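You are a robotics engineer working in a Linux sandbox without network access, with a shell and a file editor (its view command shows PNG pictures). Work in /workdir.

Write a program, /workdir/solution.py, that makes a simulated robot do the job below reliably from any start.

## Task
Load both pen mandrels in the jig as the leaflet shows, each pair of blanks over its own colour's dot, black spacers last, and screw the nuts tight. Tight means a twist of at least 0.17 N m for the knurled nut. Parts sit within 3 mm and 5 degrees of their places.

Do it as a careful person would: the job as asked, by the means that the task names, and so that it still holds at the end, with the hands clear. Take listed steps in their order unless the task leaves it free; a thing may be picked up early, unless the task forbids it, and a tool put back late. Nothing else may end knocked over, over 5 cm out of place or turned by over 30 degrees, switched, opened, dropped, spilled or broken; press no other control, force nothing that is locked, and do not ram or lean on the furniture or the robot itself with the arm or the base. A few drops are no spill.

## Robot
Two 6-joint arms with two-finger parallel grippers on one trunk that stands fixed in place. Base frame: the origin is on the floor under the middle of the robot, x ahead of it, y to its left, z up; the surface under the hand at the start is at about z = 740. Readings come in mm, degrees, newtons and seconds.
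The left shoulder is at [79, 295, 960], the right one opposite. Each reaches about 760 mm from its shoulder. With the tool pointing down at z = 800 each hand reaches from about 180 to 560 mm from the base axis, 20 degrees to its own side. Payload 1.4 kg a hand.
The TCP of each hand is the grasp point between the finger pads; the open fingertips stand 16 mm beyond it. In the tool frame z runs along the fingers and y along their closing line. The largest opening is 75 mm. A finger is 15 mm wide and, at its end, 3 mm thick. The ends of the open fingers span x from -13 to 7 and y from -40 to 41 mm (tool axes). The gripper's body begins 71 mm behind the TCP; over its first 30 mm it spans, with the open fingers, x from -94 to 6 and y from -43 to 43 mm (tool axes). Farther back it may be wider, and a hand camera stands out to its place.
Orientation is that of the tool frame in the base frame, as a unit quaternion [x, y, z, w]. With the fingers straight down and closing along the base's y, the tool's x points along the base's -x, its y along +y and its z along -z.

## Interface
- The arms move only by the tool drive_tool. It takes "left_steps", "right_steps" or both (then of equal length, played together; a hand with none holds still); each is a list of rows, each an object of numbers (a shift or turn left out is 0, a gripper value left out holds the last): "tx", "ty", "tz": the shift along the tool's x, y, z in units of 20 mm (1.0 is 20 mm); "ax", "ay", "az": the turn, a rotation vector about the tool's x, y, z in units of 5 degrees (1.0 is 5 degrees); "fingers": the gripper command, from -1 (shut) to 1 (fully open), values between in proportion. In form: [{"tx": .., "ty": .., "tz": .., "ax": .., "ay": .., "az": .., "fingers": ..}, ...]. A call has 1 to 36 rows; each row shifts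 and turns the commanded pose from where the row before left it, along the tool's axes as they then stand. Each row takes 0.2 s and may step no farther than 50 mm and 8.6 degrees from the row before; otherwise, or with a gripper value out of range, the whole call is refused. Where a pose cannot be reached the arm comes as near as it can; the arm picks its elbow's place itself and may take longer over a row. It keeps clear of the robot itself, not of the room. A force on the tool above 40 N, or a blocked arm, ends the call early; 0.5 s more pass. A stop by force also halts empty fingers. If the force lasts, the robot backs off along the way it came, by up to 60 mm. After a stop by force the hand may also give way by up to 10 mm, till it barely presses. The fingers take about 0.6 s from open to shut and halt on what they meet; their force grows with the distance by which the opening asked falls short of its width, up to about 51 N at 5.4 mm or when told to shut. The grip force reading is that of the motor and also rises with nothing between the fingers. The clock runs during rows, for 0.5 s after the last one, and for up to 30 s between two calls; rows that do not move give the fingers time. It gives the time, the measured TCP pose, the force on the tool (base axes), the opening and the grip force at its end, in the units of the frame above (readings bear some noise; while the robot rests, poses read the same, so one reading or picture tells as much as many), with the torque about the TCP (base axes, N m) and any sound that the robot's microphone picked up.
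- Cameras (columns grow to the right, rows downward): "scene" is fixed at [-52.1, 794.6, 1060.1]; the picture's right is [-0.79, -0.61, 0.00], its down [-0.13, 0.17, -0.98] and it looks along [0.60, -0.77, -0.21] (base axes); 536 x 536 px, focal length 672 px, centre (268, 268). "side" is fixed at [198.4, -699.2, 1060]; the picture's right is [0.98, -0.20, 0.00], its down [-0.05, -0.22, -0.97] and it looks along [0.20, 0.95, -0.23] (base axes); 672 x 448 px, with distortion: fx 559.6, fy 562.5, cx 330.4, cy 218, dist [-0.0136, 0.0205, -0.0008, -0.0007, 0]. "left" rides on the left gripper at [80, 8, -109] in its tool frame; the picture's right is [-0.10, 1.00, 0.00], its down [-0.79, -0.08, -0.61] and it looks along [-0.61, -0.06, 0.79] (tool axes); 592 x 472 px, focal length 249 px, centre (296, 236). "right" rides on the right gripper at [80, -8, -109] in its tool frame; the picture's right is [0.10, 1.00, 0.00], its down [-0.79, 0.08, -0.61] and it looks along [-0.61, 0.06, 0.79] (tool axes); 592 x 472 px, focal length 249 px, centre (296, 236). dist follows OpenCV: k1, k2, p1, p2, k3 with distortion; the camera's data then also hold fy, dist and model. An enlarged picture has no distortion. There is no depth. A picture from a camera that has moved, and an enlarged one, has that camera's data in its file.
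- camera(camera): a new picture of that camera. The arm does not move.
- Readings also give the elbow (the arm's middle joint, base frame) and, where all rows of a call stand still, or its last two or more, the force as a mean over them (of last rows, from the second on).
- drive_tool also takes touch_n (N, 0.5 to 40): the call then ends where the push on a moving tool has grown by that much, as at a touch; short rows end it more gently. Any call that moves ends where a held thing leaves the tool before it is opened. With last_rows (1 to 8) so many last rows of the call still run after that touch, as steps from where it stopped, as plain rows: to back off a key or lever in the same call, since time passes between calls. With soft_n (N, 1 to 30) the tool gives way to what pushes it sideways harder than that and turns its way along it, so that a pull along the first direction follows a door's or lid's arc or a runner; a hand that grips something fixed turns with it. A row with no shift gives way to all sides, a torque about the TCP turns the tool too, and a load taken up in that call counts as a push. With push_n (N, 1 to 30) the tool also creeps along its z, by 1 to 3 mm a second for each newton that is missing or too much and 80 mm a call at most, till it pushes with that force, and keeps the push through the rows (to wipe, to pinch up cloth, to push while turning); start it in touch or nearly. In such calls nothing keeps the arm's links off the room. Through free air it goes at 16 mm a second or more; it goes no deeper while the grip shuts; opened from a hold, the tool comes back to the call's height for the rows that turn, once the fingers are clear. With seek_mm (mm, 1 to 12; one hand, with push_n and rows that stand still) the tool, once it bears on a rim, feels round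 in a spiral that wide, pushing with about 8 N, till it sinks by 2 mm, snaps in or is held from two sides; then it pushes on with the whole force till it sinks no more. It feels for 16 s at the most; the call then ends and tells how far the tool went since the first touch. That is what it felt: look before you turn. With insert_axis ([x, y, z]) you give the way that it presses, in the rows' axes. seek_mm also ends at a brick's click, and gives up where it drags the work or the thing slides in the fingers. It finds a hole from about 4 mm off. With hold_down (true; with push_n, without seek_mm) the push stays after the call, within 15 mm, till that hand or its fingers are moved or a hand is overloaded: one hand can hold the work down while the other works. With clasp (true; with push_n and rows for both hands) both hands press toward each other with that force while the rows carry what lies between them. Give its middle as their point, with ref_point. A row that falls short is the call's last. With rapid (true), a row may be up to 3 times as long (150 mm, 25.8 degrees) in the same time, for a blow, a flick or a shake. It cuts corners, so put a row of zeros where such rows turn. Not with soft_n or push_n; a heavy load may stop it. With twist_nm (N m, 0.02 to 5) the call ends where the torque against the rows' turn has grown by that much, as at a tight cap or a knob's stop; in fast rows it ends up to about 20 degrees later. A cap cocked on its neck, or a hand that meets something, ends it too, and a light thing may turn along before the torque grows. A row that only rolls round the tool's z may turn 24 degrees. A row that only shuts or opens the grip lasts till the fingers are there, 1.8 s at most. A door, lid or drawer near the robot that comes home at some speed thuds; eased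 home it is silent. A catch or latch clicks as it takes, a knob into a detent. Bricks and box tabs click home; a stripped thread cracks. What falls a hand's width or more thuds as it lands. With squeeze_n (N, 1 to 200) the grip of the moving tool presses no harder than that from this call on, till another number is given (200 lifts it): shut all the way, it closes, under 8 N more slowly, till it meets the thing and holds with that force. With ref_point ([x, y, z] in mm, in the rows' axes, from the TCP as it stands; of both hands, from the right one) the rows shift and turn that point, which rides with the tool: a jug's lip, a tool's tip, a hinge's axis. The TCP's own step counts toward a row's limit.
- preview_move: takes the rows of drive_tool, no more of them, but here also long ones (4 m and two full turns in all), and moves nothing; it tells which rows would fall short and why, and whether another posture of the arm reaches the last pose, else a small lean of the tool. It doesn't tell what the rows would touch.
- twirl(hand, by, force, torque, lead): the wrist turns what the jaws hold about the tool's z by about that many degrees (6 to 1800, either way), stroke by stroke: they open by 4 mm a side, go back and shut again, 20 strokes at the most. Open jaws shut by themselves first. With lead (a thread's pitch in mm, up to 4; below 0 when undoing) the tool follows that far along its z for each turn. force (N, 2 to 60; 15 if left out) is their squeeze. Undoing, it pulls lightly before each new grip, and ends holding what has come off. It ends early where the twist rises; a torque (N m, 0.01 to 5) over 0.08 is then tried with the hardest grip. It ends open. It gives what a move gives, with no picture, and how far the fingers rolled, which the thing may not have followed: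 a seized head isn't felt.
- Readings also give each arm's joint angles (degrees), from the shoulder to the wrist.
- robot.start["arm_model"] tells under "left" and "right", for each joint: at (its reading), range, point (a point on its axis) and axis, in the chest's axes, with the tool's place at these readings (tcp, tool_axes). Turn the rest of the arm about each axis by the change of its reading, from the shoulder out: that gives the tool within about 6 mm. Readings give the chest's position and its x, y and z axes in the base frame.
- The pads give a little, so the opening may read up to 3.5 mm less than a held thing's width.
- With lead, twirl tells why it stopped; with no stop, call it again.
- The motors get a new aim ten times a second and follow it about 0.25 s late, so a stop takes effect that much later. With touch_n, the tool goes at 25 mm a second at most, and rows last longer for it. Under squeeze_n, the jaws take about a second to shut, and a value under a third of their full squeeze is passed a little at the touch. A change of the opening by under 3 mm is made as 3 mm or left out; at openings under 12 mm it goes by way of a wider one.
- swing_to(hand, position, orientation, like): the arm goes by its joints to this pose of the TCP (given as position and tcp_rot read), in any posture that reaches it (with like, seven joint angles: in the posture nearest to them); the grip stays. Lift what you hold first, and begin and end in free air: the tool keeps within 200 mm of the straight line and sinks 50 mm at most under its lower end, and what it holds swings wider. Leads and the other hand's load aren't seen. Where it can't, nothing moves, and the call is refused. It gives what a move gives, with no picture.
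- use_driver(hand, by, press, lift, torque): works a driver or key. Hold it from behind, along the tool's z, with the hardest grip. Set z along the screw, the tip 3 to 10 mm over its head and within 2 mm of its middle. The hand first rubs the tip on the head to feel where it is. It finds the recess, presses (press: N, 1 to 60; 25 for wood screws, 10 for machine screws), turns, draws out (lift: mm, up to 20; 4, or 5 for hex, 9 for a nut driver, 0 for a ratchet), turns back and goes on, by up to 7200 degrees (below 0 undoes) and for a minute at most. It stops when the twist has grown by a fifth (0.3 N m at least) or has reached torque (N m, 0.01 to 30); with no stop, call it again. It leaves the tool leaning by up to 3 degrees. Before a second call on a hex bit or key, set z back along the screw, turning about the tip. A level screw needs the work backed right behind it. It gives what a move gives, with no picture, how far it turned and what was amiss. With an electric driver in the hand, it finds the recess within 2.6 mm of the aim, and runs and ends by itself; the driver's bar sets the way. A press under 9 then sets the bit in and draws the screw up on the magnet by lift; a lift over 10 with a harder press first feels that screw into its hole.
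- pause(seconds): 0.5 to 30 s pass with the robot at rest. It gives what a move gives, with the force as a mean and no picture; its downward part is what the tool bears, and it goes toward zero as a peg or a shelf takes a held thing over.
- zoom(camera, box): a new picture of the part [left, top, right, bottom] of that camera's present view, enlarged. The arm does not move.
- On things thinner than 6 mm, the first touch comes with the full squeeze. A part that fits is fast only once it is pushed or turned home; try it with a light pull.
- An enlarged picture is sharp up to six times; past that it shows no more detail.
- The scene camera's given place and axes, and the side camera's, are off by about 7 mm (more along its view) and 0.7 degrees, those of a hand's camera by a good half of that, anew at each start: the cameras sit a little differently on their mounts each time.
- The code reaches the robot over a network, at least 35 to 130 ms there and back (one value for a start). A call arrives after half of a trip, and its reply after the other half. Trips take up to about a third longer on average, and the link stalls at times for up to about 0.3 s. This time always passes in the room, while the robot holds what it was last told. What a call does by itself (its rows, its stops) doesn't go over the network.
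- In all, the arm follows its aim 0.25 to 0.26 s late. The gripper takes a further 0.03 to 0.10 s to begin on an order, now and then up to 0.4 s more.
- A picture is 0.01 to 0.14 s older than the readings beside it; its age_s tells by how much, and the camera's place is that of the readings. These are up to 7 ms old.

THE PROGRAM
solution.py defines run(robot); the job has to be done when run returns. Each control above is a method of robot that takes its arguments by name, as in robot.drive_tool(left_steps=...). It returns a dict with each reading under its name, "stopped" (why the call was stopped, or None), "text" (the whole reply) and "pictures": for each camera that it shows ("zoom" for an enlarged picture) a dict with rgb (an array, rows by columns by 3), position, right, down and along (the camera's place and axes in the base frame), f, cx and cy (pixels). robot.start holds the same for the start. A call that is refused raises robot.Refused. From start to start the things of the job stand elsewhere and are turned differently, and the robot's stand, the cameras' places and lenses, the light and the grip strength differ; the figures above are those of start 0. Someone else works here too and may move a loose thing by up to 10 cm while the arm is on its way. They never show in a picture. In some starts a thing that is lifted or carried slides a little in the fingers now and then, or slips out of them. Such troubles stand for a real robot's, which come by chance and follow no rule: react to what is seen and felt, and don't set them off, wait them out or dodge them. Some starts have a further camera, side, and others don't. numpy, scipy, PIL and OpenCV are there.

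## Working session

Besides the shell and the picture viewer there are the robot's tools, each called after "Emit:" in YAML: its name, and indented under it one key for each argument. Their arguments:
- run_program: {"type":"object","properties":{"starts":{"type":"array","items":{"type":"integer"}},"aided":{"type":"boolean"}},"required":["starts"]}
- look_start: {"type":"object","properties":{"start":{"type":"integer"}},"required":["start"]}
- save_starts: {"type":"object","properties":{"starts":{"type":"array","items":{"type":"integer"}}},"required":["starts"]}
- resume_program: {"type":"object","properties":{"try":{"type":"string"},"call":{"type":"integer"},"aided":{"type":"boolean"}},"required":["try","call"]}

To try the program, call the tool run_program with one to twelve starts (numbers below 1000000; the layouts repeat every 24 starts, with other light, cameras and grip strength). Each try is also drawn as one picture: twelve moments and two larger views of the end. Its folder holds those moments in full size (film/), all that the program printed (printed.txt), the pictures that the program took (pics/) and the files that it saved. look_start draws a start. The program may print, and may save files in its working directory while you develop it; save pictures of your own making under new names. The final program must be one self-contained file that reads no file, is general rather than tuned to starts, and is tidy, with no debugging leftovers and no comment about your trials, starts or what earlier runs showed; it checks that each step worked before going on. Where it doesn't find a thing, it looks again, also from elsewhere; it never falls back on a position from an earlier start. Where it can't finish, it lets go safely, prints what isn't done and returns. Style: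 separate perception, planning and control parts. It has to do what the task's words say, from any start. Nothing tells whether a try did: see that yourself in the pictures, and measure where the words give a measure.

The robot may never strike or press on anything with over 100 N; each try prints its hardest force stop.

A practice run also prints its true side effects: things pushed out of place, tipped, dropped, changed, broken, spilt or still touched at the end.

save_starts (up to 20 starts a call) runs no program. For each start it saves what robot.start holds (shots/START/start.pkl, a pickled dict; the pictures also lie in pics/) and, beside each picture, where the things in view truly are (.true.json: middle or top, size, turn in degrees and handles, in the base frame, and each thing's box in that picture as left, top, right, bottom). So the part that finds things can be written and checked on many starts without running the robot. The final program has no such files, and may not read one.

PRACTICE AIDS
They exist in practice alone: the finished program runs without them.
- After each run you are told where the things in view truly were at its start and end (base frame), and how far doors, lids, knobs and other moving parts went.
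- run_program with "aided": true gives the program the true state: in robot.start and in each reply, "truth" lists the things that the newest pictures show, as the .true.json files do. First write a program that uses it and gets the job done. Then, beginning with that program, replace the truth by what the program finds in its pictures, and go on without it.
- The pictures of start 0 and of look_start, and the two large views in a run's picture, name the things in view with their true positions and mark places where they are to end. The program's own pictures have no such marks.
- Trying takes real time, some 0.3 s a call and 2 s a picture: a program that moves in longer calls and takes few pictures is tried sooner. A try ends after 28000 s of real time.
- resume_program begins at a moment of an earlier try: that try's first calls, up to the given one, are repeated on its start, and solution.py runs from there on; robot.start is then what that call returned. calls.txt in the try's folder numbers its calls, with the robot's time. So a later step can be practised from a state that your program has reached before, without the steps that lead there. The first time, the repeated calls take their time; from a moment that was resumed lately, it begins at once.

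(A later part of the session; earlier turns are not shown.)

```bash
cd /workdir && cat src/c_calibration.py src/e_control.py
```

```text
# ======================================================================================
# Calibration: where the arms truly are, from what their cameras see
# ======================================================================================

JOINTS = [0, 1, 3, 4, 5, 6]
LINK_MASSES = np.array([0.0, 1.3, 1.0, 0.4, 0.4, 0.7])
TURN_WEIGHT = np.array([1, 1, 1, 3.5, 3.5, 3.5])        # weighs mm against degrees
FINGERTIP = np.array([5.0, 39.0, 14.0])                 # as the camera sees it, in the open hand

# An arm's errors: joint offsets, sag per N m, gear play, the pose of its foot and of its camera.
OFFSET, SAG, PLAY, FOOT, MOUNT = (slice(6 * k, 6 * k + 6) for k in range(5))
USUAL_ERRORS = np.array([0, 0, 0, 0, 0, 0,
                         0, 0.04, 0, 0.28, 0.6, 0,
                         -0.15, -0.04, 0, -0.03, -0.07, -0.05,
                         0, 0, 0, 0, -0.8, 0,
                         0, 0, 0, 0, 0, 0])
ERROR_SPREAD = np.array([0.8, 0.8, 1, 3, 2.5, 3.5,
                         0.001, 0.03, 0.12, 0.3, 0.5, 0.1,
                         0.02, 0.03, 0.03, 0.04, 0.04, 0.04,
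                         3, 3, 5, 0.4, 0.6, 0.3,
                         3.5, 3.5, 3.5, 0.3, 0.3, 0.3])


class Chain:
    """An arm's kinematics, as its motors read it and as it truly stands."""

    def __init__(self, start, side):
        model = start["arm_model"][side]
        chest = pose_of(start["chest position"], np.transpose(start["chest axes"]))
        self.zero, limits, points, hinges = (np.array(model[key], float)[JOINTS]
                                             for key in ("at", "range", "point", "axis"))
        self.limits = limits + [4, -4]
        self.limits[2, 0] = 24                           # keeps the elbow bent
        self.points, self.hinges = carried(chest, points), unit(hinges @ chest[:3, :3].T)
        self.tool = chest @ pose_of(model["tcp"], turned(turn_of(np.transpose(model["tool_axes"]))))
        self.lens = View(start["pictures"][side])
        self.read_mount = np.linalg.inv(self.tool) @ self.lens.pose
        self.twists = np.zeros((6, 4, 4))
        self.twists[:, :3, :3] = np.cross(np.eye(3), self.hinges[:, None])
        self.twists[:, :3, 3] = np.cross(self.points, self.hinges)
        p = self.points
        self.mass_points = np.array([p[0], (p[1] + p[2]) / 2, (p[2] + p[3]) / 2, p[4], p[5],
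                                     carried(self.tool, np.array([[-35.0, 0, -100]]))[0]])
        self.errors = USUAL_ERRORS.copy()

    def read_links(self, joints):
        """How each link has moved from where the arm's model gives it."""
        angle = np.radians(joints - self.zero)[..., None, None]
        links = np.eye(4) + np.sin(angle) * self.twists + (1 - np.cos(angle)) * (self.twists @ self.twists)
        for i in range(1, 6):
            links[..., i, :, :] = links[..., i - 1, :, :] @ links[..., i, :, :]
        return links

    @staticmethod
    def riding(links, points, weight=1.0):
        """One point on each link, or with weight 0 one direction."""
        return (links[..., :3, :3] @ points[..., None])[..., 0] + weight * links[..., :3, 3]

    def loads(self, joints):
        """The torque of the arm's weight on each joint."""
        links = self.read_links(joints)
        outward = np.triu(np.ones((6, 6))) * LINK_MASSES
        moments = (outward @ self.riding(links, self.mass_points)
                   - outward.sum(1)[:, None] * self.riding(links, self.points))
        return (np.cross(moments, -9.81e-3 * UP) * self.riding(links, self.hinges, 0)).sum(-1)

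    def links(self, joints, play=0.0, errors=None):
        errors = self.errors if errors is None else errors
        true = joints + errors[..., OFFSET] + errors[..., SAG] * self.loads(joints) + errors[..., PLAY] * play
        lean = turned(errors[..., FOOT][..., 3:])
        foot = pose_of(errors[..., FOOT][..., :3] + self.points[0] - lean @ self.points[0], lean)
        return foot[..., None, :, :] @ self.read_links(true)

    def read_pose(self, joints):
        return self.read_links(joints)[..., 5, :, :] @ self.tool

    def pose(self, joints, play=0.0, errors=None):
        return self.links(joints, play, errors)[..., 5, :, :] @ self.tool

    def mount(self, errors=None):
        shift, turn = np.split((self.errors if errors is None else errors)[..., MOUNT], 2, -1)
        return self.read_mount @ pose_of(shift, turned(turn))

    def jacobian(self, links):
        """Shift and turn of the tool for a degree of each joint."""
        hinges = self.riding(links, self.hinges, 0)
        arms = (links[..., 5, :, :] @ self.tool)[..., None, :3, 3] - self.riding(links, self.points)
        return np.swapaxes(np.concatenate([np.radians(np.cross(hinges, arms)), hinges], -1), -1, -2)

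    def solve(self, goals, near=None, rounds=14):
        """Joint readings that put the true tool at the goals, and which of them get there."""
        joints = np.zeros(goals.shape[:-2] + (6,)) + (self.guess(goals) if near is None else near)
        for _ in range(rounds):
            links = self.links(joints)
            miss = difference(goals, links[..., 5, :, :] @ self.tool) * TURN_WEIGHT
            if np.abs(miss).max() < 0.01:
                break
            slope = self.jacobian(links) * TURN_WEIGHT[:, None]
            across = np.swapaxes(slope, -1, -2)
            step = np.linalg.solve(across @ slope + 0.01 * np.eye(6), across @ miss[..., None])[..., 0]
            step /= np.maximum(1, np.abs(step).max(-1, keepdims=True) / 25)
            joints = np.clip(joints + step, *self.limits.T)
        return joints, np.abs(miss).max(-1) < 0.2

    def guess(self, goals):
        wrists = carried(goals, np.array([[-43.0, 0, -165]]))[..., 0, :]
        swing = wrap(bearing(wrists - self.points[0]) - bearing(self.points[3] - self.points[0]))
        joints = np.zeros(swing.shape + (6,)) + [0, 25, 95, 20, 90, 0]
        joints[..., 0] = self.zero[0] + swing * self.hinges[0, 2]
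        return joints

    def joints_at(self, pose, joints, trust):
        """Joint readings, made finer by a read pose whose six figures are good to trust."""
        slope = self.jacobian(self.read_links(joints)) / np.c_[trust]
        miss = difference(pose, self.read_pose(joints)) / trust
        return joints + np.linalg.solve(slope.T @ slope + np.eye(6) / 0.1 ** 2, slope.T @ miss)


@dataclass(eq=False)
class Shot:
    """A wide view from a hand, with the parts found in it as (kind, pixel, score, yaw)."""
    chain: Chain
    joints: np.ndarray
    play: np.ndarray
    view: View
    sightings: list

    def place_camera(self):
        self.view.pose = self.chain.pose(self.joints, self.play) @ self.chain.mount()

    def part(self, index):
        kind, pixel, score, yaw = self.sightings[index]
        half = PARTS[kind][1] / 2
        return Body(kind, self.view.at_height(pixel, TABLE + half) - half * UP, yawed(yaw), score)


def align(shot, known):
    """Turn a shot's camera so that the parts it sees fall on those known before."""
    seen = [shot.part(i) for i in range(len(shot.sightings))]
    if not seen or not known:
        return
    rays, goals = (unit(np.array([part.middle for part in parts]) - shot.view.eye) for parts in (seen, known))
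    alike = np.array([[a.kind == b.kind for b in known] for a in seen])
    turns = np.stack(np.meshgrid(*[np.arange(-10.0, 10.1)] * 3), -1).reshape(-1, 3)
    apart = 2 - 2 * (rays @ np.swapaxes(turned(turns), 1, 2)) @ goals.T
    merit = (alike * np.exp(-apart / np.radians(1.6) ** 2)).max(2).sum(1) - (turns ** 2).sum(1) / 150
    if merit.max() > 1.8:
        shot.view.pose = pose_of(shot.view.eye, turned(turns[merit.argmax()]) @ shot.view.axes)


def gather(shots, tolerance):
    """Group the sightings by the part that they show: (part, [(shot, index), ...])."""
    groups = []
    for shot in shots:
        for index in range(len(shot.sightings)):
            part = shot.part(index)
            apart = [level_distance(part.at, other.at) if other.kind == part.kind and members[-1][0] is not shot
                     else np.inf for other, members in groups]
            if min(apart, default=np.inf) < tolerance:
                other, members = groups[int(np.argmin(apart))]
                members.append((shot, index))
                other.at = other.at + (part.at - other.at) / len(members)
                other.score += part.score
            else:
                groups.append((part, [(shot, index)]))
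    return groups


def adjust(chains, shots, groups, fingertips):
    """Fit the arms' errors to the sightings; returns the median miss in pixels."""
    groups = [group for group in groups if len(group[1]) > 1]
    seen = [(shots.index(shot), k, *shot.sightings[i][1]) for k, (_, members) in enumerate(groups)
            for shot, i in members]
    seen = np.array(seen).reshape(-1, 4)
    which, mark = seen[:, :2].astype(int).T
    size = len(USUAL_ERRORS)
    middles = [part.middle for part, _ in groups]
    usual = np.concatenate([USUAL_ERRORS] * len(chains) + middles)
    spread = np.concatenate([ERROR_SPREAD] * len(chains) + [[50, 50, 0.2]] * len(groups))
    values = np.concatenate([chain.errors for chain in chains] + middles)

    def pixels(cameras, points, view):
        local = ((points - cameras[..., :3, 3])[..., None, :] @ cameras[..., :3, :3])[..., 0, :]
        return view.centre + view.focal * local[..., :2] / local[..., 2:]

    def misses(trials):
        points, found = trials[:, size * len(chains):].reshape(len(trials), -1, 3), []
        for k, chain in enumerate(chains):
            own = [i for i, shot in enumerate(shots) if shot.chain is chain]
            if not own:
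                continue
            errors, view, rows = trials[:, None, size * k:size * (k + 1)], shots[own[0]].view, np.isin(which, own)
            joints, play = np.array([shots[i].joints for i in own]), np.array([shots[i].play for i in own])
            cameras = (chain.pose(joints, play, errors) @ chain.mount(errors))[:, np.searchsorted(own, which[rows])]
            found.append(pixels(cameras, points[:, mark[rows]], view) - seen[rows, 2:])
            if fingertips.get(chain) is not None:
                found.append(pixels(chain.mount(errors), FINGERTIP * [[1, -1, 1], [1, 1, 1]], view)
                             - fingertips[chain])
        return np.concatenate(found, 1)

    miss = np.zeros((0, 2))
    for scale in (40, 20, 8, 4, 2, 2):
        trials = misses(values + np.vstack([np.zeros(len(values)), np.diag(spread * 1e-3)]))
        miss, slope = trials[0], (trials[1:] - trials[0]).reshape(len(values), -1) * 1e3
        trust = np.repeat(1 / (1 + (miss ** 2).sum(1) / scale ** 2), 2)
        values = values - spread * np.linalg.solve((slope * trust) @ slope.T + np.eye(len(values)),
                                                   (slope * trust) @ miss.ravel() + (values - usual) / spread)
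    for k, chain in enumerate(chains):
        chain.errors = values[size * k:size * (k + 1)]
    for shot in shots:
        shot.place_camera()
    return float(np.median(np.linalg.norm(miss, axis=1))) if len(miss) else np.inf

# ======================================================================================
# Control
# ======================================================================================

FRICTION = np.array([0.4, 0.8, 0.9, 1.1, 0.8, 0.8])      # degrees by which each joint trails its aim
GEAR_PLAY = 0.15


class Arm:
    """One arm with its hand and camera."""

    def __init__(self, robot, side, world):
        self.robot, self.side, self.world = robot, side, world
        self.chain = Chain(robot.start, side)
        self.play, self.joints, self.load = np.zeros(6), self.chain.zero, None
        self.breakaway = np.array([FRICTION + 0.3] * 2)  # taps that just move each joint, down and up
        self.log = []
        self.read(robot.start)
        self.aim = self.joints
        self.command = self.chain.read_pose(self.joints)

    # ---- Readings

    def read(self, reply):
        self.reply = reply
        pose = pose_of(self.reading("position"), Rotation.from_quat(self.reading("tcp_rot")).as_matrix())
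        self.moved_to(self.chain.joints_at(pose, self.reading("joint angles")[JOINTS], [0.05] * 3 + [0.1] * 3))

    def reading(self, name):
        return np.array(self.reply[f"{self.side}_{name}"], float)

    def moved_to(self, joints):
        self.play = np.clip(self.play + (joints - self.joints) / GEAR_PLAY, -1, 1)
        self.joints = joints

    gap = property(lambda self: float(self.reading("finger_gap")))
    pose = property(lambda self: self.chain.pose(self.joints, self.play))

    def view(self, box):
        """An enlarged picture, with the camera where it truly is."""
        view = View(self.robot.zoom(camera=self.side, box=[int(edge) for edge in box])["pictures"]["zoom"])
        tool = view.pose @ np.linalg.inv(self.chain.read_mount)
        self.moved_to(self.chain.joints_at(tool, self.joints, [0.05] * 3 + [0.01] * 3))
        view.pose = self.pose @ self.chain.mount()
        return view

    def wide_view(self):
        """The half of the picture that the hand leaves free, at twice the size."""
        width, height = self.frame.size // 2
        left, right = self.view((0, 0, width, height)), self.view((width, 0, 2 * width, height))
        gain = np.median((left.rgb[:, -1] + 1.0) / (right.rgb[:, 0] + 1.0), 0)
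        halves = [left.rgb / np.maximum(gain, 1), right.rgb * np.minimum(gain, 1)]
        left.rgb, left.pose = np.hstack(halves).round().astype(np.uint8), right.pose
        return left

    def close_view(self, points, border=8.0):
        """An enlarged picture of these points, with a border in mm."""
        frame = self.frame
        pixels = frame.project(points)
        reach = np.ptp(pixels, axis=0) / 2 + border * frame.focal / frame.depth(points).min()
        half = frame.size / 2 * np.clip((2 * reach / frame.size).max(), 1 / 6, 1)
        middle = np.clip((pixels.min(0) + pixels.max(0)) / 2, half, frame.size - half)
        return self.view(np.r_[middle - half, middle + half].round())

    @property
    def frame(self):
        """The camera as it now stands, without a new picture."""
        view = copy(self.chain.lens)
        view.pose = self.pose @ self.chain.mount()
        return view

    # ---- Moves

    def rows_to(self, aim):
        """The rows that take the commanded pose to these joint aims."""
        goal, rows = self.chain.read_pose(aim), []
        shift, turn = np.split(difference(goal, self.command), 2)
        count = int(max(np.linalg.norm(shift) / 49, np.linalg.norm(turn) / 8.5)) + 1
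        for _ in range(count):
            values = np.r_[shift @ self.command[:3, :3] / 20, turn @ self.command[:3, :3] / 5] / count
            rows.append(dict(zip(("tx", "ty", "tz", "ax", "ay", "az"), values.tolist())))
            self.command = pose_of(self.command[:3, 3] + shift / count, turned(turn / count) @ self.command[:3, :3])
        self.command, self.aim = goal, aim
        self.moved_to(np.clip(self.joints, aim - 3.5 * FRICTION, aim + 3.5 * FRICTION))
        return rows

    def drive(self, aims, fingers=None, **options):
        """Go through joint aims, a row each; returns why the arm stopped early, if it did."""
        rows = [row for aim in aims for row in self.rows_to(aim)]
        if fingers is not None:
            rows[0]["fingers"] = float(np.clip(2 * fingers / FULL_GAP - 1, -1, 1))
        for first in range(0, len(rows), 36):
            self.read(self.robot.drive_tool(**{f"{self.side}_steps": rows[first:first + 36]}, **options))
            if self.reply["stopped"]:
                return self.reply["stopped"]
        return None

    def settle(self, goal, tolerance=0.6, tries=12):
        """Tap the joints through their friction till the tool is at the goal; returns the miss."""
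        weights = np.array([1, 1, 1, 1.0, 1.0, 1.0])
        for _ in range(tries):
            miss = difference(goal, self.pose) * weights
            if np.linalg.norm(miss) < tolerance:
                break
            slope = self.chain.jacobian(self.chain.links(self.joints)) * weights[:, None]
            wanted = np.linalg.solve(slope.T @ slope + 0.3 * np.eye(6), slope.T @ miss)
            way = np.sign(wanted) * (np.abs(wanted) * np.linalg.norm(slope, axis=0) > tolerance / 3)
            index = (way > 0).astype(int), np.arange(6)
            before, tap = self.joints, way * (self.breakaway[index] + 1.1 * np.abs(wanted))
            self.drive([before + tap] * 2 + [before + np.abs(way) * wanted] * 2)
            got = (self.joints - before) * way
            self.log.append((before, wanted, tap, self.joints - before))
            stuck = np.abs(way) * (got < 0.02)
            change = 0.1 * stuck + np.clip(0.5 * (np.abs(wanted * way) - got), -0.2, 0.2) * (np.abs(wanted) < 0.7)
            self.breakaway[index] = np.clip(self.breakaway[index] + change, 0.3 * FRICTION, 2.5 * FRICTION + 0.3)
        return float(np.linalg.norm(difference(goal, self.pose) * weights))

    def follow(self, way, step=45.0, rest=2):
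        aims = paced([self.aim, *way], step)
        stopped = self.drive(np.vstack([aims] + [aims[-1:]] * rest))
        if stopped:
            raise Trouble(f"the {self.side} arm was stopped: {stopped}")

    def travel(self, goal, without=()):
        way = route(self.chain, self.aim, goal, self.world.solids(without), self.gap, self.load)
        if way is None:
            raise Trouble(f"the {self.side} arm has no free way")
        self.follow(way[1:])

    def reach(self, pose):
        joints, reached = self.chain.solve(pose, self.aim)
        if not reached:
            raise Trouble(f"the {self.side} arm can't reach its goal")
        return joints

    def rise(self):
        """From the start, straight up to over the tallest thing."""
        place = self.pose[:3, 3] * [1, 1, 0] + (TABLE + 312) * UP
        axes = tool_axes(bearing(place - self.chain.points[0]), 22)
        self.follow([self.chain.solve(pose_of(place, axes), self.aim)[0]])

    def park(self):
        """Out of the other arm's way."""
        outward = np.sign(self.chain.points[0, 1]) * 60
        place = self.chain.points[0] * [1, 1, 0] + 290 * heading(outward) + (TABLE + 315) * UP
        goal = self.chain.solve(pose_of(place, tool_axes(outward, 20)))[0]
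        if span(goal, self.aim) > 60:
            self.travel(goal)
```

```bash
cd /workdir && cat src/d_planning.py src/f_survey.py
```

```text
# ======================================================================================
# Planning
# ======================================================================================

FAR = 60.0                                               # clearances count up to this


def finger_balls():
    """Balls (x, y, z, radius) that fill one finger; y counts from its inner face."""
    balls = []
    for z in (14, 10.5, 6, 0.5, -6, -14, -23, -34, -46, -58):
        radius = (3 + 0.36 * (16 - z)) / 2
        low, high = z - 20.5 + 1.4 * radius, 6.5 - radius
        balls += [(x, radius, z, radius) for x in np.linspace(low, high, int((high - low) / radius / 1.6) + 2)]
    return np.array(balls)


FINGER_BALLS = finger_balls()
HAND_BALLS = np.array([(x, y, -86, 17) for x in (-80, -56, -32, -8) for y in (-36, -12, 12, 36)]
                      + [(-43, 0, z, 35) for z in (-115, -145, -175)]
                      + [(x, 0, -125, 12) for x in (5, 25, 45, 65)])
CAMERA_BALL = np.array([0, 0, -10, 22.0])                # in the camera's axes


def prisms(body):
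    """Rounded prisms (half x, half y, rounding, low, high) that bound a body."""
    if body.kind == "jig":
        return [(*JIG_HALF, 0, 0, JIG_HEIGHT), (*JIG_FOOT, 0, 0, FOOT_HEIGHT)]
    if body.kind == "rack":
        return [(*RACK_HALF, 0, 0, RACK_HEIGHT), (*RACK_FOOT, 0, 0, FOOT_HEIGHT)]
    if body.kind == "mandrel":
        return [(0, 0, SHANK_RADIUS, 0, SHANK), (0, 0, COLLAR_FLAT * 1.15, SHANK, COLLAR_TOP),
                (0, 0, ROD_RADIUS, COLLAR_TOP, MANDREL)]
    radius, height = PARTS[body.kind]
    return [(radius, radius, 0, 0, height) if body.kind in BLANKS else (0, 0, radius, 0, height)]


def block(low, high):
    """An upright box as a solid."""
    return pose_of(np.add(low, high) / 2, np.eye(3)), np.subtract(high, low) / 2, 0.0


def solids_of(body):
    return [(pose_of(body.point([0, 0, (low + high) / 2]), body.axes), np.array([x, y, (high - low) / 2]), rounding)
            for x, y, rounding, low, high in prisms(body)]


def balls_of(body):
    """Balls that cover a body, in the frame that it is posed in."""
    balls = []
    for x, y, rounding, low, high in prisms(body):
        radius = np.hypot(x, y) + rounding
        inset = min(radius, (high - low) / 2)
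        for z in np.linspace(low + inset, high - inset, int((high - low) / (radius + 6)) + 1):
            balls.append((*body.point([0, 0, z]), radius))
    return np.array(balls)


def distances(points, solids):
    """From each point to the nearest solid."""
    flat = points.reshape(-1, 3)
    nearest = np.full(len(flat), 2 * FAR)
    columns = np.ascontiguousarray(flat.T)
    for pose, half, rounding in solids:
        bounds = np.abs(pose[:3, :3]) @ (half + [rounding, rounding, 0]) + 1.5 * FAR
        near = np.flatnonzero((np.abs(columns - pose[:3, 3:]) < bounds[:, None]).all(0))
        x, y, z = np.abs(pose[:3, :3].T @ (columns[:, near] - pose[:3, 3:])) - half[:, None]
        side = np.hypot(np.maximum(x, 0), np.maximum(y, 0)) + np.minimum(np.maximum(x, y), 0) - rounding
        gap = np.hypot(np.maximum(side, 0), np.maximum(z, 0)) + np.minimum(np.maximum(side, z), 0)
        nearest[near] = np.minimum(nearest[near], gap)
    return nearest.reshape(points.shape[:-1])


class World:
    """What is known to be on the table."""
    STAND = [block((-200, -420, 770), (160, 420, 850))]
    UNSEEN = [block((AREA[0][0], -1000, TABLE), (1200, 1000, TABLE + RACK_SEAT + MANDREL + 5))]

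    def __init__(self):
        self.bodies, self.jig, self.clutter = [], None, list(self.UNSEEN)

    def solids(self, without=()):
        return self.STAND + self.clutter + [solid for body in self.bodies if body not in without
                                            for solid in solids_of(body)]

    def of_kind(self, *kinds):
        return [body for body in self.bodies if body.kind in kinds]


def arm_balls(chain, joints, gap, load=None):
    """Centres and radii of balls that cover forearm, hand and load."""
    links = chain.links(joints)
    fingers = FINGER_BALLS + [0, gap / 2, 0, 0]
    camera = [*carried(chain.mount(), CAMERA_BALL[None, :3])[0], CAMERA_BALL[3]]
    balls = np.vstack([fingers, fingers * [1, -1, 1, 1], HAND_BALLS, camera] + ([balls_of(load)] if load else []))
    elbow, wrist, knuckle, palm = np.moveaxis(chain.riding(links, chain.points)[..., 2:, :], -2, 0)
    limb = [wrist + share * (elbow - wrist) for share in (0, 0.17, 0.34, 0.5)] + [knuckle + (knuckle - palm) / 3]
    centres = carried(links[..., 5, :, :] @ chain.tool, balls[:, :3])
    return np.concatenate([centres, np.stack(limb, -2)], -2), np.r_[balls[:, 3], [46] * len(limb)]


def clearance(chain, joints, solids, gap, load=None, table=True):
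    """How far the arm, with this opening and load, stays from the solids and from the table."""
    centres, radii = arm_balls(chain, joints, gap, load)
    room = distances(centres, solids) - radii
    above = centres[..., 2] - radii - TABLE
    above[..., :0 if table else 2 * len(FINGER_BALLS)] = FAR
    return np.minimum(np.minimum(room, above).min(-1), FAR)


# ---- Ways through free air -------------------------------------------------------------

LEVERS = np.array([9.0, 9.0, 7.0, 4.5, 3.5, 2.5])        # mm that a degree of each joint may move the hand


def span(a, b):
    return np.linalg.norm((a - b) * LEVERS, axis=-1)


def route(chain, start, goal, solids, gap, load=None, margin=22.0):
    """Joint poses from start to goal that keep the margin, or as much of it as their ends allow."""
    ends = clearance(chain, np.array([start, goal]), solids, gap, load)
    places = chain.pose(np.array([start, goal]))[:, :3, 3]

    def free(joints):
        away = np.linalg.norm(chain.pose(joints)[:, None, :3, 3] - places, axis=-1)
        return clearance(chain, joints, solids, gap, load) >= np.minimum(margin, (ends - 1.5 + 0.08 * away).min(1))

    def passable(a, b):
        return free(np.linspace(a, b, int(span(a, b) / 14) + 3)[1:-1]).all()

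    if passable(start, goal):
        return [start, goal]
    random = np.random.default_rng(0)
    for count in (150, 500):
        share = np.clip(random.uniform(-0.5, 1.5, (count, 1)), 0, 1)
        scatter = random.normal(size=(count, 6)) * random.uniform(3, 30, (count, 1)) * [0.5, 1, 1, 1, 0.7, 0.5]
        nodes = np.clip(start + share * (goal - start) + scatter + np.abs(scatter[:, 1:2]) * [0, -0.5, 0, 0, 0, 0],
                        *chain.limits.T)
        nodes = np.vstack([start, goal, nodes[clearance(chain, nodes, solids, gap, load) > margin]])
        costs, checked = span(nodes[:, None], nodes) + 40, set()
        for _ in range(count):
            before = dijkstra(costs, indices=1, return_predecessors=True)[1]
            if before[0] < 0:
                break
            way = [0]
            while way[-1] != 1:
                way.append(before[way[-1]])
            for a, b in zip(way, way[1:]):
                if (a, b) not in checked and not passable(nodes[a], nodes[b]):
                    costs[a, b] = costs[b, a] = 0
                    break
                checked.add((a, b))
            else:
                return list(nodes[way])
    return None


def paced(way, step):
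    """Joint poses along a way, at most step apart, easing in and out."""
    lengths = np.r_[0, np.cumsum([max(span(a, b), np.abs(a - b).sum() * step / 7.5) for a, b in zip(way, way[1:])])]
    marks = [0.0]
    while marks[-1] < lengths[-1] or len(marks) < 2:
        corner = np.abs(lengths - marks[-1]).min()
        marks.append(min(lengths[-1], marks[-1] + min(step, step / 3 + corner / 2)))
    return np.stack([np.interp(marks[1:], lengths, column) for column in np.transpose(way)], -1)


# ---- Places to look from ---------------------------------------------------------------

def in_sight(chain, joints, points, solids):
    """How well each pose's wide view would show each point, from 0 to 1."""
    cameras = chain.pose(joints) @ chain.mount()
    rays = points - cameras[:, None, :3, 3]
    local, length = rays @ cameras[:, :3, :3], np.linalg.norm(rays, axis=-1)
    across, down = np.moveaxis(local[..., :2] / np.maximum(local[..., 2:], 1), -1, 0)
    quality = ((np.abs(across) < 1.08) & (down > -0.86) & (down < -0.2)
               & (rays[..., 2] < -0.42 * length)) * np.clip((620 - length) / 200, 0, 1)
    rows, columns = np.nonzero(quality)
    toward = rays[rows, columns] / rays[rows, columns][:, 2:]
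    for rise in (12, 32, 55):
        quality[rows, columns] *= distances(points[columns] + rise * toward, solids) > 4
    return quality


def viewpoints(chain, world, count, lowest, tilts, random):
    """Random poses in free air, with the hand no lower than lowest and leaning within tilts."""
    azimuth, reach = random.uniform(-85, 85, count), random.uniform(230, 600, count)
    places = chain.points[0] * [1, 1, 0] + heading(azimuth) * reach[:, None]
    places[:, 2] = random.uniform(lowest, 1060, count)
    axes = tool_axes(azimuth + random.normal(0, 22, count), random.uniform(*tilts, count),
                     random.normal(0, 1, count) * random.choice([10, 50], count))
    joints, reached = chain.solve(pose_of(places, axes), rounds=10)
    joints = joints[reached]
    return joints[clearance(chain, joints, world.solids(), FULL_GAP) > 28]


# ---- Grips and transfers ---------------------------------------------------------------

AZIMUTHS = np.arange(0.0, 360.0, 10.0)
JAW_ROOM = 6.0                                           # between each open finger and the thing


@dataclass(frozen=True)
class Grip:
    """The tool leans by tilt from a thing's axis; its point pinch lies on that axis at height."""
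    tilt: float
    height: float
    pinch: tuple
    cost: float = 0.0

    def tool(self, azimuth):
        """The tool's pose in the thing's axes."""
        axes = tool_axes(azimuth, self.tilt)
        return pose_of(self.height * UP - axes @ self.pinch, axes)


def grips_for(body):
    if body.kind == "mandrel":
        return [Grip(tilt, height, (-1, 0, 3), abs(tilt - 62) / 10 + (height - 105) / 40)
                for tilt in (57, 62, 68, 75) for height in (105, 135)]
    if body.kind in BLANKS:
        return [Grip(tilt, height, (0, 0, 7), abs(tilt - 48) / 8 + abs(height - 30) / 10)
                for tilt, height in ((30, 30), (37, 30), (43, 30), (48, 30), (52, 38), (43, 38), (57, 42))]
    lift = 1.5 if body.kind == "spacer" else 0.0
    return [Grip(tilt, 8.2 + lift, (1.5, 0, 12), abs(tilt - 45) / 8) for tilt in (25, 32, 39, 45, 49)]


def width_of(body):
    return 2 * (ROD_RADIUS if body.kind == "mandrel" else PARTS[body.kind][0])


def stance_costs(chain, poses, rises, solids, gap):
    """What it costs to work at each tool pose, going straight up and down over rises; inf if barred."""
    costs, rows = np.zeros(poses.shape[:-2]), np.ones(poses.shape[:-2], bool)
    joints = chain.guess(poses)
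    for rise, least in rises:
        joints[rows], reached = chain.solve(shifted(poses[rows], rise * UP), joints[rows], 10)
        rows[rows] = reached
        if not rows.any():
            break
        room = clearance(chain, joints[rows], solids, gap, table=False)
        slack = np.minimum(joints[rows] - chain.limits[:, 0], chain.limits[:, 1] - joints[rows]).min(-1)
        costs[rows] += 6 / np.clip(room - least + 1, 0.1, 14) + 3 / (np.minimum(slack, 15) + 1)
        rows[rows] = (room > least) & (slack > 1)
        if not rows.any():
            break
    return np.where(rows, costs + (np.abs(joints[..., 4] - 90) / 45) ** 2, np.inf)


def hover_height(body, grip):
    """How far above its grip the hand first stops."""
    return 0.0 if body.kind == "mandrel" else body.height - grip.height + 22


def pick_costs(chain, world, body, grips, without=()):
    """Costs of taking a body up, or of putting it down, by grip and azimuth."""
    solids, costs = world.solids((body, *without)), np.full((len(grips), len(AZIMUTHS)), np.inf)
    columns = AZIMUTHS % (90 if body.kind in BLANKS else 10) == 0
    poses = body.pose @ np.array([grip.tool(AZIMUTHS[columns]) for grip in grips])
    high = max(hover_height(body, grip) for grip in grips)
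    rises = ((0, 8), (RACK_HEIGHT, 8)) if body.kind == "mandrel" else ((0, 3), (high / 2, 3), (high, 9))
    costs[:, columns] = stance_costs(chain, poses, rises, solids, width_of(body) + 2 * JAW_ROOM)
    return costs + np.c_[[grip.cost for grip in grips]]


def fit_costs(chain, world, body, grips, stack):
    """Costs of fitting a body at its place in the jig, by grip and by azimuth from the jig's x."""
    poses = pose_of(stack.entry(body), world.jig.axes) @ np.array([grip.tool(AZIMUTHS) for grip in grips])
    depth = min(stack.entry(body)[2] - stack.seat(body)[2], 80)
    solids = world.solids((body, *stack.bodies))
    costs = stance_costs(chain, poses, ((12, 10), (-depth / 2, 8), (-depth, 6)), solids, width_of(body) + 2 * JAW_ROOM)
    if body.kind in BLANKS:
        costs += 6 * (AZIMUTHS % 90 > 0) + np.abs(wrap(AZIMUTHS, 90)) / 10
    return costs


class Stack:
    """One socket of the jig and what stands in it, from the mandrel up."""

    def __init__(self, jig, side):
        self.colour, self.bodies = jig.colours[side > 0], []
        self.socket = jig.point([0, side * SOCKET_OFFSET, JIG_HEIGHT])

    def entry(self, body):
        """Where the body's lower face meets the socket or the rod."""
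        return self.bodies[0].top if self.bodies and body.kind != "mandrel" else self.socket

    def seat(self, body):
        if body.kind == "mandrel":
            return self.socket - (SHANK + SOCKET_DEPTH) * UP
        return self.bodies[0].point([0, 0, COLLAR_TOP + sum(part.height for part in self.bodies[1:])])


@dataclass(eq=False)
class Transfer:
    """One arm takes a body with a grip and brings it to a stack, or to a spot on the table."""
    arm: object
    body: Body
    grip: Grip
    taking: float                                        # azimuths, in the body's and in the goal's axes
    leaving: float
    goal: object
    cost: float


def best_transfer(arm, body, grips, taking, leaving, goal):
    """The cheapest pairing of the costs of taking a body and of leaving it."""
    costs = taking[:, :, None] + leaving[:, None, :]
    if body.kind == "mandrel":                           # its hexagon has to meet the socket's
        costs = costs + np.where((AZIMUTHS[:, None] - AZIMUTHS - HEX_TURN) % 60 == 0, 0, np.inf)
    grip, first, second = np.unravel_index(costs.argmin(), costs.shape)
    return Transfer(arm, body, grips[grip], AZIMUTHS[first], AZIMUTHS[second], goal, costs.min())


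def direct_transfer(arms, world, bodies, stack, without=()):
    """The best way to bring one of the bodies to the stack in one go; None if there is none."""
    options = []
    for arm, body in product(arms, bodies):
        grips = grips_for(body)
        taking = pick_costs(arm.chain, world, body, grips, without)
        if np.isfinite(taking).any():
            options.append(best_transfer(arm, body, grips, taking, fit_costs(arm.chain, world, body, grips, stack), stack))
    return min((option for option in options if option.cost < np.inf), key=lambda option: option.cost, default=None)

class Survey:
    """Looks over the table with both hands, calibrates the arms and maps what it finds."""

    def __init__(self, arms, world):
        self.arms, self.world = arms, world
        self.shots, self.fingertips = [], {}
        self.random = np.random.default_rng(0)
        cells = np.stack(np.meshgrid(*[np.arange(*ends, 30) for ends in AREA], [TABLE + 6]), -1).reshape(-1, 3)
        self.cells = cells[np.min([level_distance(cells, arm.chain.points[0]) for arm in arms], 0) < 700]
        self.unseen = np.ones(len(self.cells))

    def take_turn(self, arm):
        for other in self.arms:
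            if other is not arm:
                other.park()

    def shoot(self, arm):
        view = arm.wide_view()
        sightings = [(part.kind, view.project(part.middle), part.score, part.yaw) for part in find_parts(view, 0.52)]
        view.forget()
        self.unseen *= 1 - 0.75 * in_sight(arm.chain, arm.joints[None], self.cells, self.screens())[0]
        return Shot(arm.chain, arm.joints, arm.play, view, sightings)

    def screens(self):
        return [solid for body in self.world.of_kind("jig", "rack") for solid in solids_of(body)]

    def learn(self, arm):
        """Take a shot and let it correct the calibration."""
        shot = self.shoot(arm)
        align(shot, [part for part, _ in gather(self.shots, 16)])
        self.shots.append(shot)
        self.calibrate(22)

    def calibrate(self, tolerance):
        return adjust([arm.chain for arm in self.arms], self.shots, gather(self.shots, tolerance), self.fingertips)

    def interest(self):
        """What a look at each cell is worth: most where it is unseen and near to known parts."""
        known = np.array([part.at for part, _ in gather(self.shots, 16)] or [[400.0, 0, TABLE]])
        nearest = level_distance(self.cells[:, None], known).min(1)
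        return self.unseen * (0.15 + np.exp(-(nearest / 170) ** 2))

    def go_to_best(self, arm, poses, merit):
        for index in np.argsort(-merit)[:8]:
            way = route(arm.chain, arm.aim, poses[index], self.world.solids(), arm.gap, arm.load)
            if way:
                return arm.follow(way[1:], rest=4)
        raise Trouble(f"the {arm.side} arm finds no place to look from")

    def explore(self, arm, looks):
        """Look from above at the parts of the table that have been seen least."""
        self.take_turn(arm)
        poses = viewpoints(arm.chain, self.world, 900, TABLE + 295, (8, 38), self.random)
        sight = in_sight(arm.chain, poses, self.cells, self.screens())
        for _ in range(looks):
            marks = np.array([part.middle for part, _ in gather(self.shots, 16)]).reshape(-1, 3)
            overlap = np.minimum(in_sight(arm.chain, poses, marks, self.screens()).sum(1), 4) + 0.5
            self.go_to_best(arm, poses, sight @ self.interest() * overlap)
            self.learn(arm)

    def refine(self, arm, looks):
        """Look at the parts from postures like those of the work, each unlike those before."""
        self.take_turn(arm)
        poses = viewpoints(arm.chain, self.world, 900, TABLE + 130, (20, 48), self.random)
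        marks = np.array([part.middle for part, members in gather(self.shots, 12) if len(members) > 1])
        sight = np.minimum(in_sight(arm.chain, poses, marks, self.screens()).sum(1), 7)
        for _ in range(looks):
            before = np.array([shot.joints for shot in self.shots if shot.chain is arm.chain])
            self.go_to_best(arm, poses, sight * np.linalg.norm(poses[:, None] - before, axis=-1).min(1) ** 0.7)
            self.learn(arm)

    def see_fingertips(self, arm):
        views = [shot.view for shot in self.shots if shot.chain is arm.chain]
        own = copy(views[0])
        own.pose = arm.chain.mount()
        self.fingertips[arm.chain] = find_fingertips(views, own.project(FINGERTIP * [[1, -1, 1], [1, 1, 1]]))

    def map_fixtures(self):
        views = [shot.view for shot in self.shots]
        jig, rack = find_jig(views), find_mandrels(views)
        if jig and rack:
            self.world.jig, self.world.bodies = jig, [jig, *rack]
        return bool(jig and rack)

    def map_parts(self):
        """Put the best-seen parts of each kind on the map; tells whether all are there."""
        views, parts = [shot.view for shot in self.shots], []
        for part, members in sorted(gather(self.shots, 10), key=lambda group: -group[0].score):
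            if (sum(other.kind == part.kind for other in parts) < COUNTS[part.kind] and len(members) > 1
                    and all(level_distance(part.at, other.at) > 12 for other in parts)):
                parts.append(confirm(part, views, [3, 3, 0, 0, 0, 10 * (part.kind in BLANKS)], (3, 2, 2)))
        self.world.bodies = self.world.of_kind("jig", "rack", "mandrel") + parts
        return len(parts) == sum(COUNTS.values())

    def run(self):
        for arm in self.arms:
            arm.rise()
        for attempt in range(4):
            for arm in self.arms:
                self.explore(arm, 3 if attempt else 5)
            self.calibrate(14)
            if self.map_fixtures():
                break
        else:
            raise Trouble("the jig and the mandrels were not found")
        self.world.clutter = []
        self.map_parts()
        for arm in self.arms[::-1]:
            self.refine(arm, 5)
            self.see_fingertips(arm)
        for attempt in range(4):
            self.calibrate(10)
            if self.map_fixtures() and self.map_parts():
                break
            for arm in self.arms:
                self.explore(arm, 2)
```

```bash
cd /workdir && cat dev/build.py dev/hooks.py dev/lib.py dev/ev_plan.py dev/ev_survey.py dev/x_survey.py dev/x_pulse.py dev/mont.py dev/last.sh; ls runs shots | head -80
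```

```text
import sys,glob
parts=sorted(glob.glob('/workdir/src/[a-z]_*.py'))
s='\n'.join(open(p).read().rstrip('\n')+'\n' for p in parts)
for extra in sys.argv[1:]:
    s+='\n\n'+open('/workdir/dev/%s.py'%extra).read()
open('/workdir/solution.py','w').write(s)
compile(s,'solution.py','exec'); print(len(s.splitlines()),'lines')
import pickle, os, time, io, glob, traceback, json
from PIL import Image
np.set_printoptions(precision=2,suppress=True,linewidth=200)
class Counter:
    def __init__(s,robot): s.__dict__.update(robot=robot,n=0,start=robot.start,Refused=robot.Refused,t=robot.start['time_s'],truth=robot.start.get('truth'),last=robot.start)
    def __getattr__(s,k):
        f=getattr(s.robot,k)
        def g(*a,**kw):
            s.n+=1; r=f(*a,**kw); s.t=r.get('time_s',s.t)
            if 'left_position' in r: s.last=r
            if r.get('truth'): s.truth=r['truth']
            return r
        return g
class P(pickle.Pickler):
    def persistent_id(s,o):
        if type(o).__name__=='Counter': return 'robot'
        if isinstance(o,type) and o.__name__ in ('Body','View','Shot','Chain','World','Arm','Survey','Job','Grasp','Transfer','Hold','Station') : return o.__name__
    def reducer_override(s,o):
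        if type(o).__name__ in ('Body','View','Shot','Chain','World','Arm','Survey','Job','Grasp','Transfer','Hold','Station') and not isinstance(o,type):
            import copyreg
            d={k:v for k,v in o.__dict__.items() if k!='edges'}
            if 'rgb' in d: d['rgb']=cv2.imencode('.png',d['rgb'])[1].tobytes()
            return copyreg._reconstructor,(type(o),object,None),d
        return NotImplemented
def dump(o,name):
    with open(name,'wb') as f: P(f).dump(o)
def undump(name,robot=None):
    class U(pickle.Unpickler):
        def persistent_load(s,k): return robot if k=='robot' else globals()[k]
    def setstate(s,d):
        s.__dict__.update(d)
        if isinstance(s.rgb,bytes): s.rgb=cv2.imdecode(np.frombuffer(s.rgb,np.uint8),-1)
    View.__setstate__=setstate
    return U(open(name,'rb')).load()
import glob,pickle,json,sys,time,os
from PIL import Image
for p in sorted(glob.glob('/workdir/src/[a-z]_*.py')): exec(compile(open(p).read(),p,'exec'))
np.set_printoptions(precision=2,suppress=True,linewidth=200)
def start(i): return pickle.load(open('/workdir/shots/%d/start.pkl'%i,'rb'))
def kind_of(n): return next((k for k in PARTS if k in n),'mandrel')
def things(i):
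    th={}
    for f in glob.glob('/workdir/shots/%d/pics/*.true.json'%i):
        for t in json.load(open(f))['things']: th[(t['name'],tuple(t['centre']))]=t
    return list(th.values())
def load(f):
    c=pickle.load(open(f+'.pkl','rb')); c['rgb']=np.array(Image.open(f+'.png')); return c
def draw(view,pts,col=(0,255,0),img=None,k=1):
    img=cv2.resize(view.rgb,None,fx=k,fy=k,interpolation=cv2.INTER_CUBIC) if img is None else img
    for u in (view.project(pts)+.5)*k-.5:
        if np.abs(u).max()<1e4: cv2.circle(img,tuple(np.round(u*8).astype(int)),6,col,-1,cv2.LINE_AA,3)
    return img
exec(open('/workdir/dev/lib.py').read())
class Fake:
    def __init__(s,st): s.start=st
def world_of(st):
    W=World(); W.clutter=[]; T=things(st); M=[t for t in T if 'mandrel' in t['name']]; ax=yawed(M[0]['yaw']+90.); c=np.mean([t['centre'] for t in M],0)*[1,1,0]+740*UP
    W.jig=Body('jig',c+ax@[-30,-250,0],ax,colours=('yellow','purple')); W.bodies=[W.jig,Body('rack',c,ax)]
    for t in T:
        k=kind_of(t['name']); W.bodies.append(Body(k,np.r_[t['centre'][:2],751 if k=='mandrel' else 740.],ax if k=='mandrel' else yawed(float(t['yaw']))))
    return W
if __name__=='__main__':
  for st in range(24):
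    W=world_of(st); R=Fake(start(st)); arms=[Arm(R,h,W) for h in ('left','right')]; stacks=[Stack(W.jig,s) for s in (1,-1)]; out=[]; t=time.time()
    for kind in ('mandrel','steel','blank','brass','blank','steel','spacer','nut'):
        for S in stacks:
            k=S.colour if kind=='blank' else kind; c=[b for b in W.of_kind(k) if not any(b in s.bodies for s in stacks)]
            T=direct_transfer(arms,W,c,S)
            if T: b=T.body; out.append('%s%s%d'%(k[:2],T.arm.side[0].upper(),T.grip.tilt)+('*' if k in BLANKS and T.leaving%90 else ''))
            else:
                b=c[0]; out.append('[%s:%s/%s]'%(k[:2],''.join(a.side[0] for a in arms if any(np.isfinite(pick_costs(a.chain,W,x,grips_for(x))).any() for x in c)),''.join(a.side[0] for a in arms if np.isfinite(fit_costs(a.chain,W,b,grips_for(b),S)).any())))
            b.at=S.seat(b); b.axes=W.jig.axes; S.bodies.append(b)
    print(st,' '.join(out),'%.1fs'%(time.time()-t))
exec(open('/workdir/dev/lib.py').read()); exec(open('/workdir/dev/hooks.py').read())
def align2(A,B):
    a,b=A.mean(0),B.mean(0); H=(A-a).T@(B-b); t=np.arctan2(H[0,1]-H[1,0],H[0,0]+H[1,1]); R=np.array([[np.cos(t),-np.sin(t)],[np.sin(t),np.cos(t)]]); return (A-a)@R.T+b,np.degrees(t),b-a,np.std(A-a)/np.std(B-b),lambda X:(X-a)@R.T+b
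for d in sys.argv[1:]:
    st=int(d.split('start')[1]); S=undump(d+'/survey.pkl'); T=things(st%24); A=[];B=[];ye=[];M=[];miss=[]
    for t in T:
        c=[b for b in S.world.bodies if b.kind==kind_of(t['name'])]; b=min(c,key=lambda b:level_distance(b.at,t['centre']),default=None)
        if b is None or level_distance(b.at,t['centre'])>28: miss.append((kind_of(t['name']),t['centre'][:2])); continue
        if b.kind=='mandrel': M.append((b.at[:2],t['centre'][:2])); continue
        A.append(b.at[:2]); B.append(t['centre'][:2])
        if b.kind in BLANKS: ye.append(wrap(b.yaw-t['yaw'],90))
    if len(A)<3: print(st,'FAIL'); continue
    A,B=np.array(A),np.array(B); C,t,sh,sc,f=align2(A,B); e=np.linalg.norm(C-B,axis=1)
    print(st,'n',len(S.shots),'shift',sh,'rot %.2f scale %.4f rms %.2f max %.2f'%(t,sc,(e**2).mean()**.5,e.max()),'yaw',np.round(ye,1),'mand',np.array([f(a)-b for a,b in M]).ravel().round(1),'jig',f(S.world.jig.at[:2]).round(1),'%.1f'%S.world.jig.at[2],'%.1f %.2f'%(S.world.jig.yaw,S.world.jig.score),'miss',miss,'px %.2f'%S.calibrate(10),'minscore %.2f'%min(b.score for b in S.world.bodies if b.kind!='rack'))
    if os.environ.get('V'):
      for a in S.arms:
        own=copy([s.view for s in S.shots if s.chain is a.chain][0]); own.pose=a.chain.mount()
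        print('  ',a.side,a.chain.errors[OFFSET],a.chain.errors[FOOT],a.chain.errors[MOUNT],[len(s.sightings) for s in S.shots if s.chain is a.chain],(S.fingertips[a.chain]-own.project(FINGERTIP*[[1,-1,1],[1,1,1]])).ravel())
def run(robot):
    import socket
    print(socket.gethostname(),os.cpu_count(),os.path.exists('/workdir/src'),os.getcwd(),__name__)
    robot=Counter(robot); world=World(); arms=[Arm(robot,s,world) for s in ('left','right')]; S=Survey(arms,world); t=time.process_time()
    try: S.run()
    except Exception: traceback.print_exc()
    dump(S,'survey.pkl'); print('shots',len(S.shots),'bodies',len(world.bodies),'calls',robot.n,'t',robot.t,'cpu %.0f'%(time.process_time()-t))
def run(robot):
    robot=Counter(robot); W=World(); arms=[Arm(robot,s,W) for s in ('left','right')]; rng=np.random.default_rng(0); log=[]
    for a in arms: a.rise()
    arms[1].park()
    for arm in arms:
        s=np.sign(arm.chain.points[0,1])
        for ip,(r,z,tilt) in enumerate(((300,1050,20),(450,1050,35),(590,1045,52),(560,1040,80),(300,870,40),(420,870,45))):
            az=-s*35 if z>1000 else -s*65
            T=pose_of(arm.chain.points[0]*[1,1,0]+heading(az)*r+z*UP,tool_axes(az,tilt)); q,ok=arm.chain.solve(T)
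            if not ok: print('no',ip); continue
            arm.follow([q]); log.append((arm.side,ip,'arrive',q,arm.joints,arm.chain.loads(q)))
            c=np.zeros(6)
            for k in range(2):
                for sg in (1,-1):
                    arm.drive([q+sg*3*np.array([1,1,-1,1,1,1])]*2+list(np.linspace(q+sg*3*np.array([1,1,-1,1,1,1]),q,8))+[q]*3); log.append((arm.side,ip,'ramp',q,arm.joints,sg)); c+=(q-arm.joints)/4
            for k in range(36):
                b=arm.joints; on=(rng.random(6)<.5)*np.where(rng.random(6)<.5+np.clip((q-b)*.6,-.5,.5),1,-1); amp=on*(FRICTION+rng.uniform(.3,2.0,6))
                arm.drive([b+c,b+c+amp,b+c,b+c],rapid=True) if np.abs(difference(arm.chain.read_pose(b+amp),arm.chain.read_pose(b))[3:]).sum()<8 else None
                if arm.joints is not b: log.append((arm.side,ip,'pulse',b,arm.joints,amp))
        arm.follow([arm.chain.solve(shifted(T,180*UP))[0]]); arm.park()
    pickle.dump(log,open('log.pkl','wb'))
import sys,glob
from PIL import Image, ImageDraw
cols=int(sys.argv[1]); w=int(sys.argv[2]); fs=sys.argv[3:]
ims=[Image.open(f).convert('RGB') for f in fs]
ims=[i.resize((w,round(i.size[1]*w/i.size[0])),Image.LANCZOS) for i in ims]
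h=max(i.size[1] for i in ims); n=(len(ims)+cols-1)//cols
m=Image.new('RGB',(w*cols,h*n))
for k,i in enumerate(ims):
    ImageDraw.Draw(i).text((3,3),fs[k].split('/')[-1],fill=(0,255,0)); m.paste(i,((k%cols)*w,(k//cols)*h))
m.save('/tmp/a.png')
#!/bin/bash
ls -d /workdir/runs/* | sort -V | tail -1
runs:
001_start0
004_start3
005_start0
006_start0
007_start0
008_start0
009_start0
009_start14
009_start17
009_start3
010_start0
010_start14
010_start4
011_start0
012_start0
013_start0
014_start1
014_start7
015_start16
015_start23
016_start1

shots:
0
1
10
11
12
13
14
15
16
17
18
19
2
20
21
22
23
3
4
5
6
7
8
9
```

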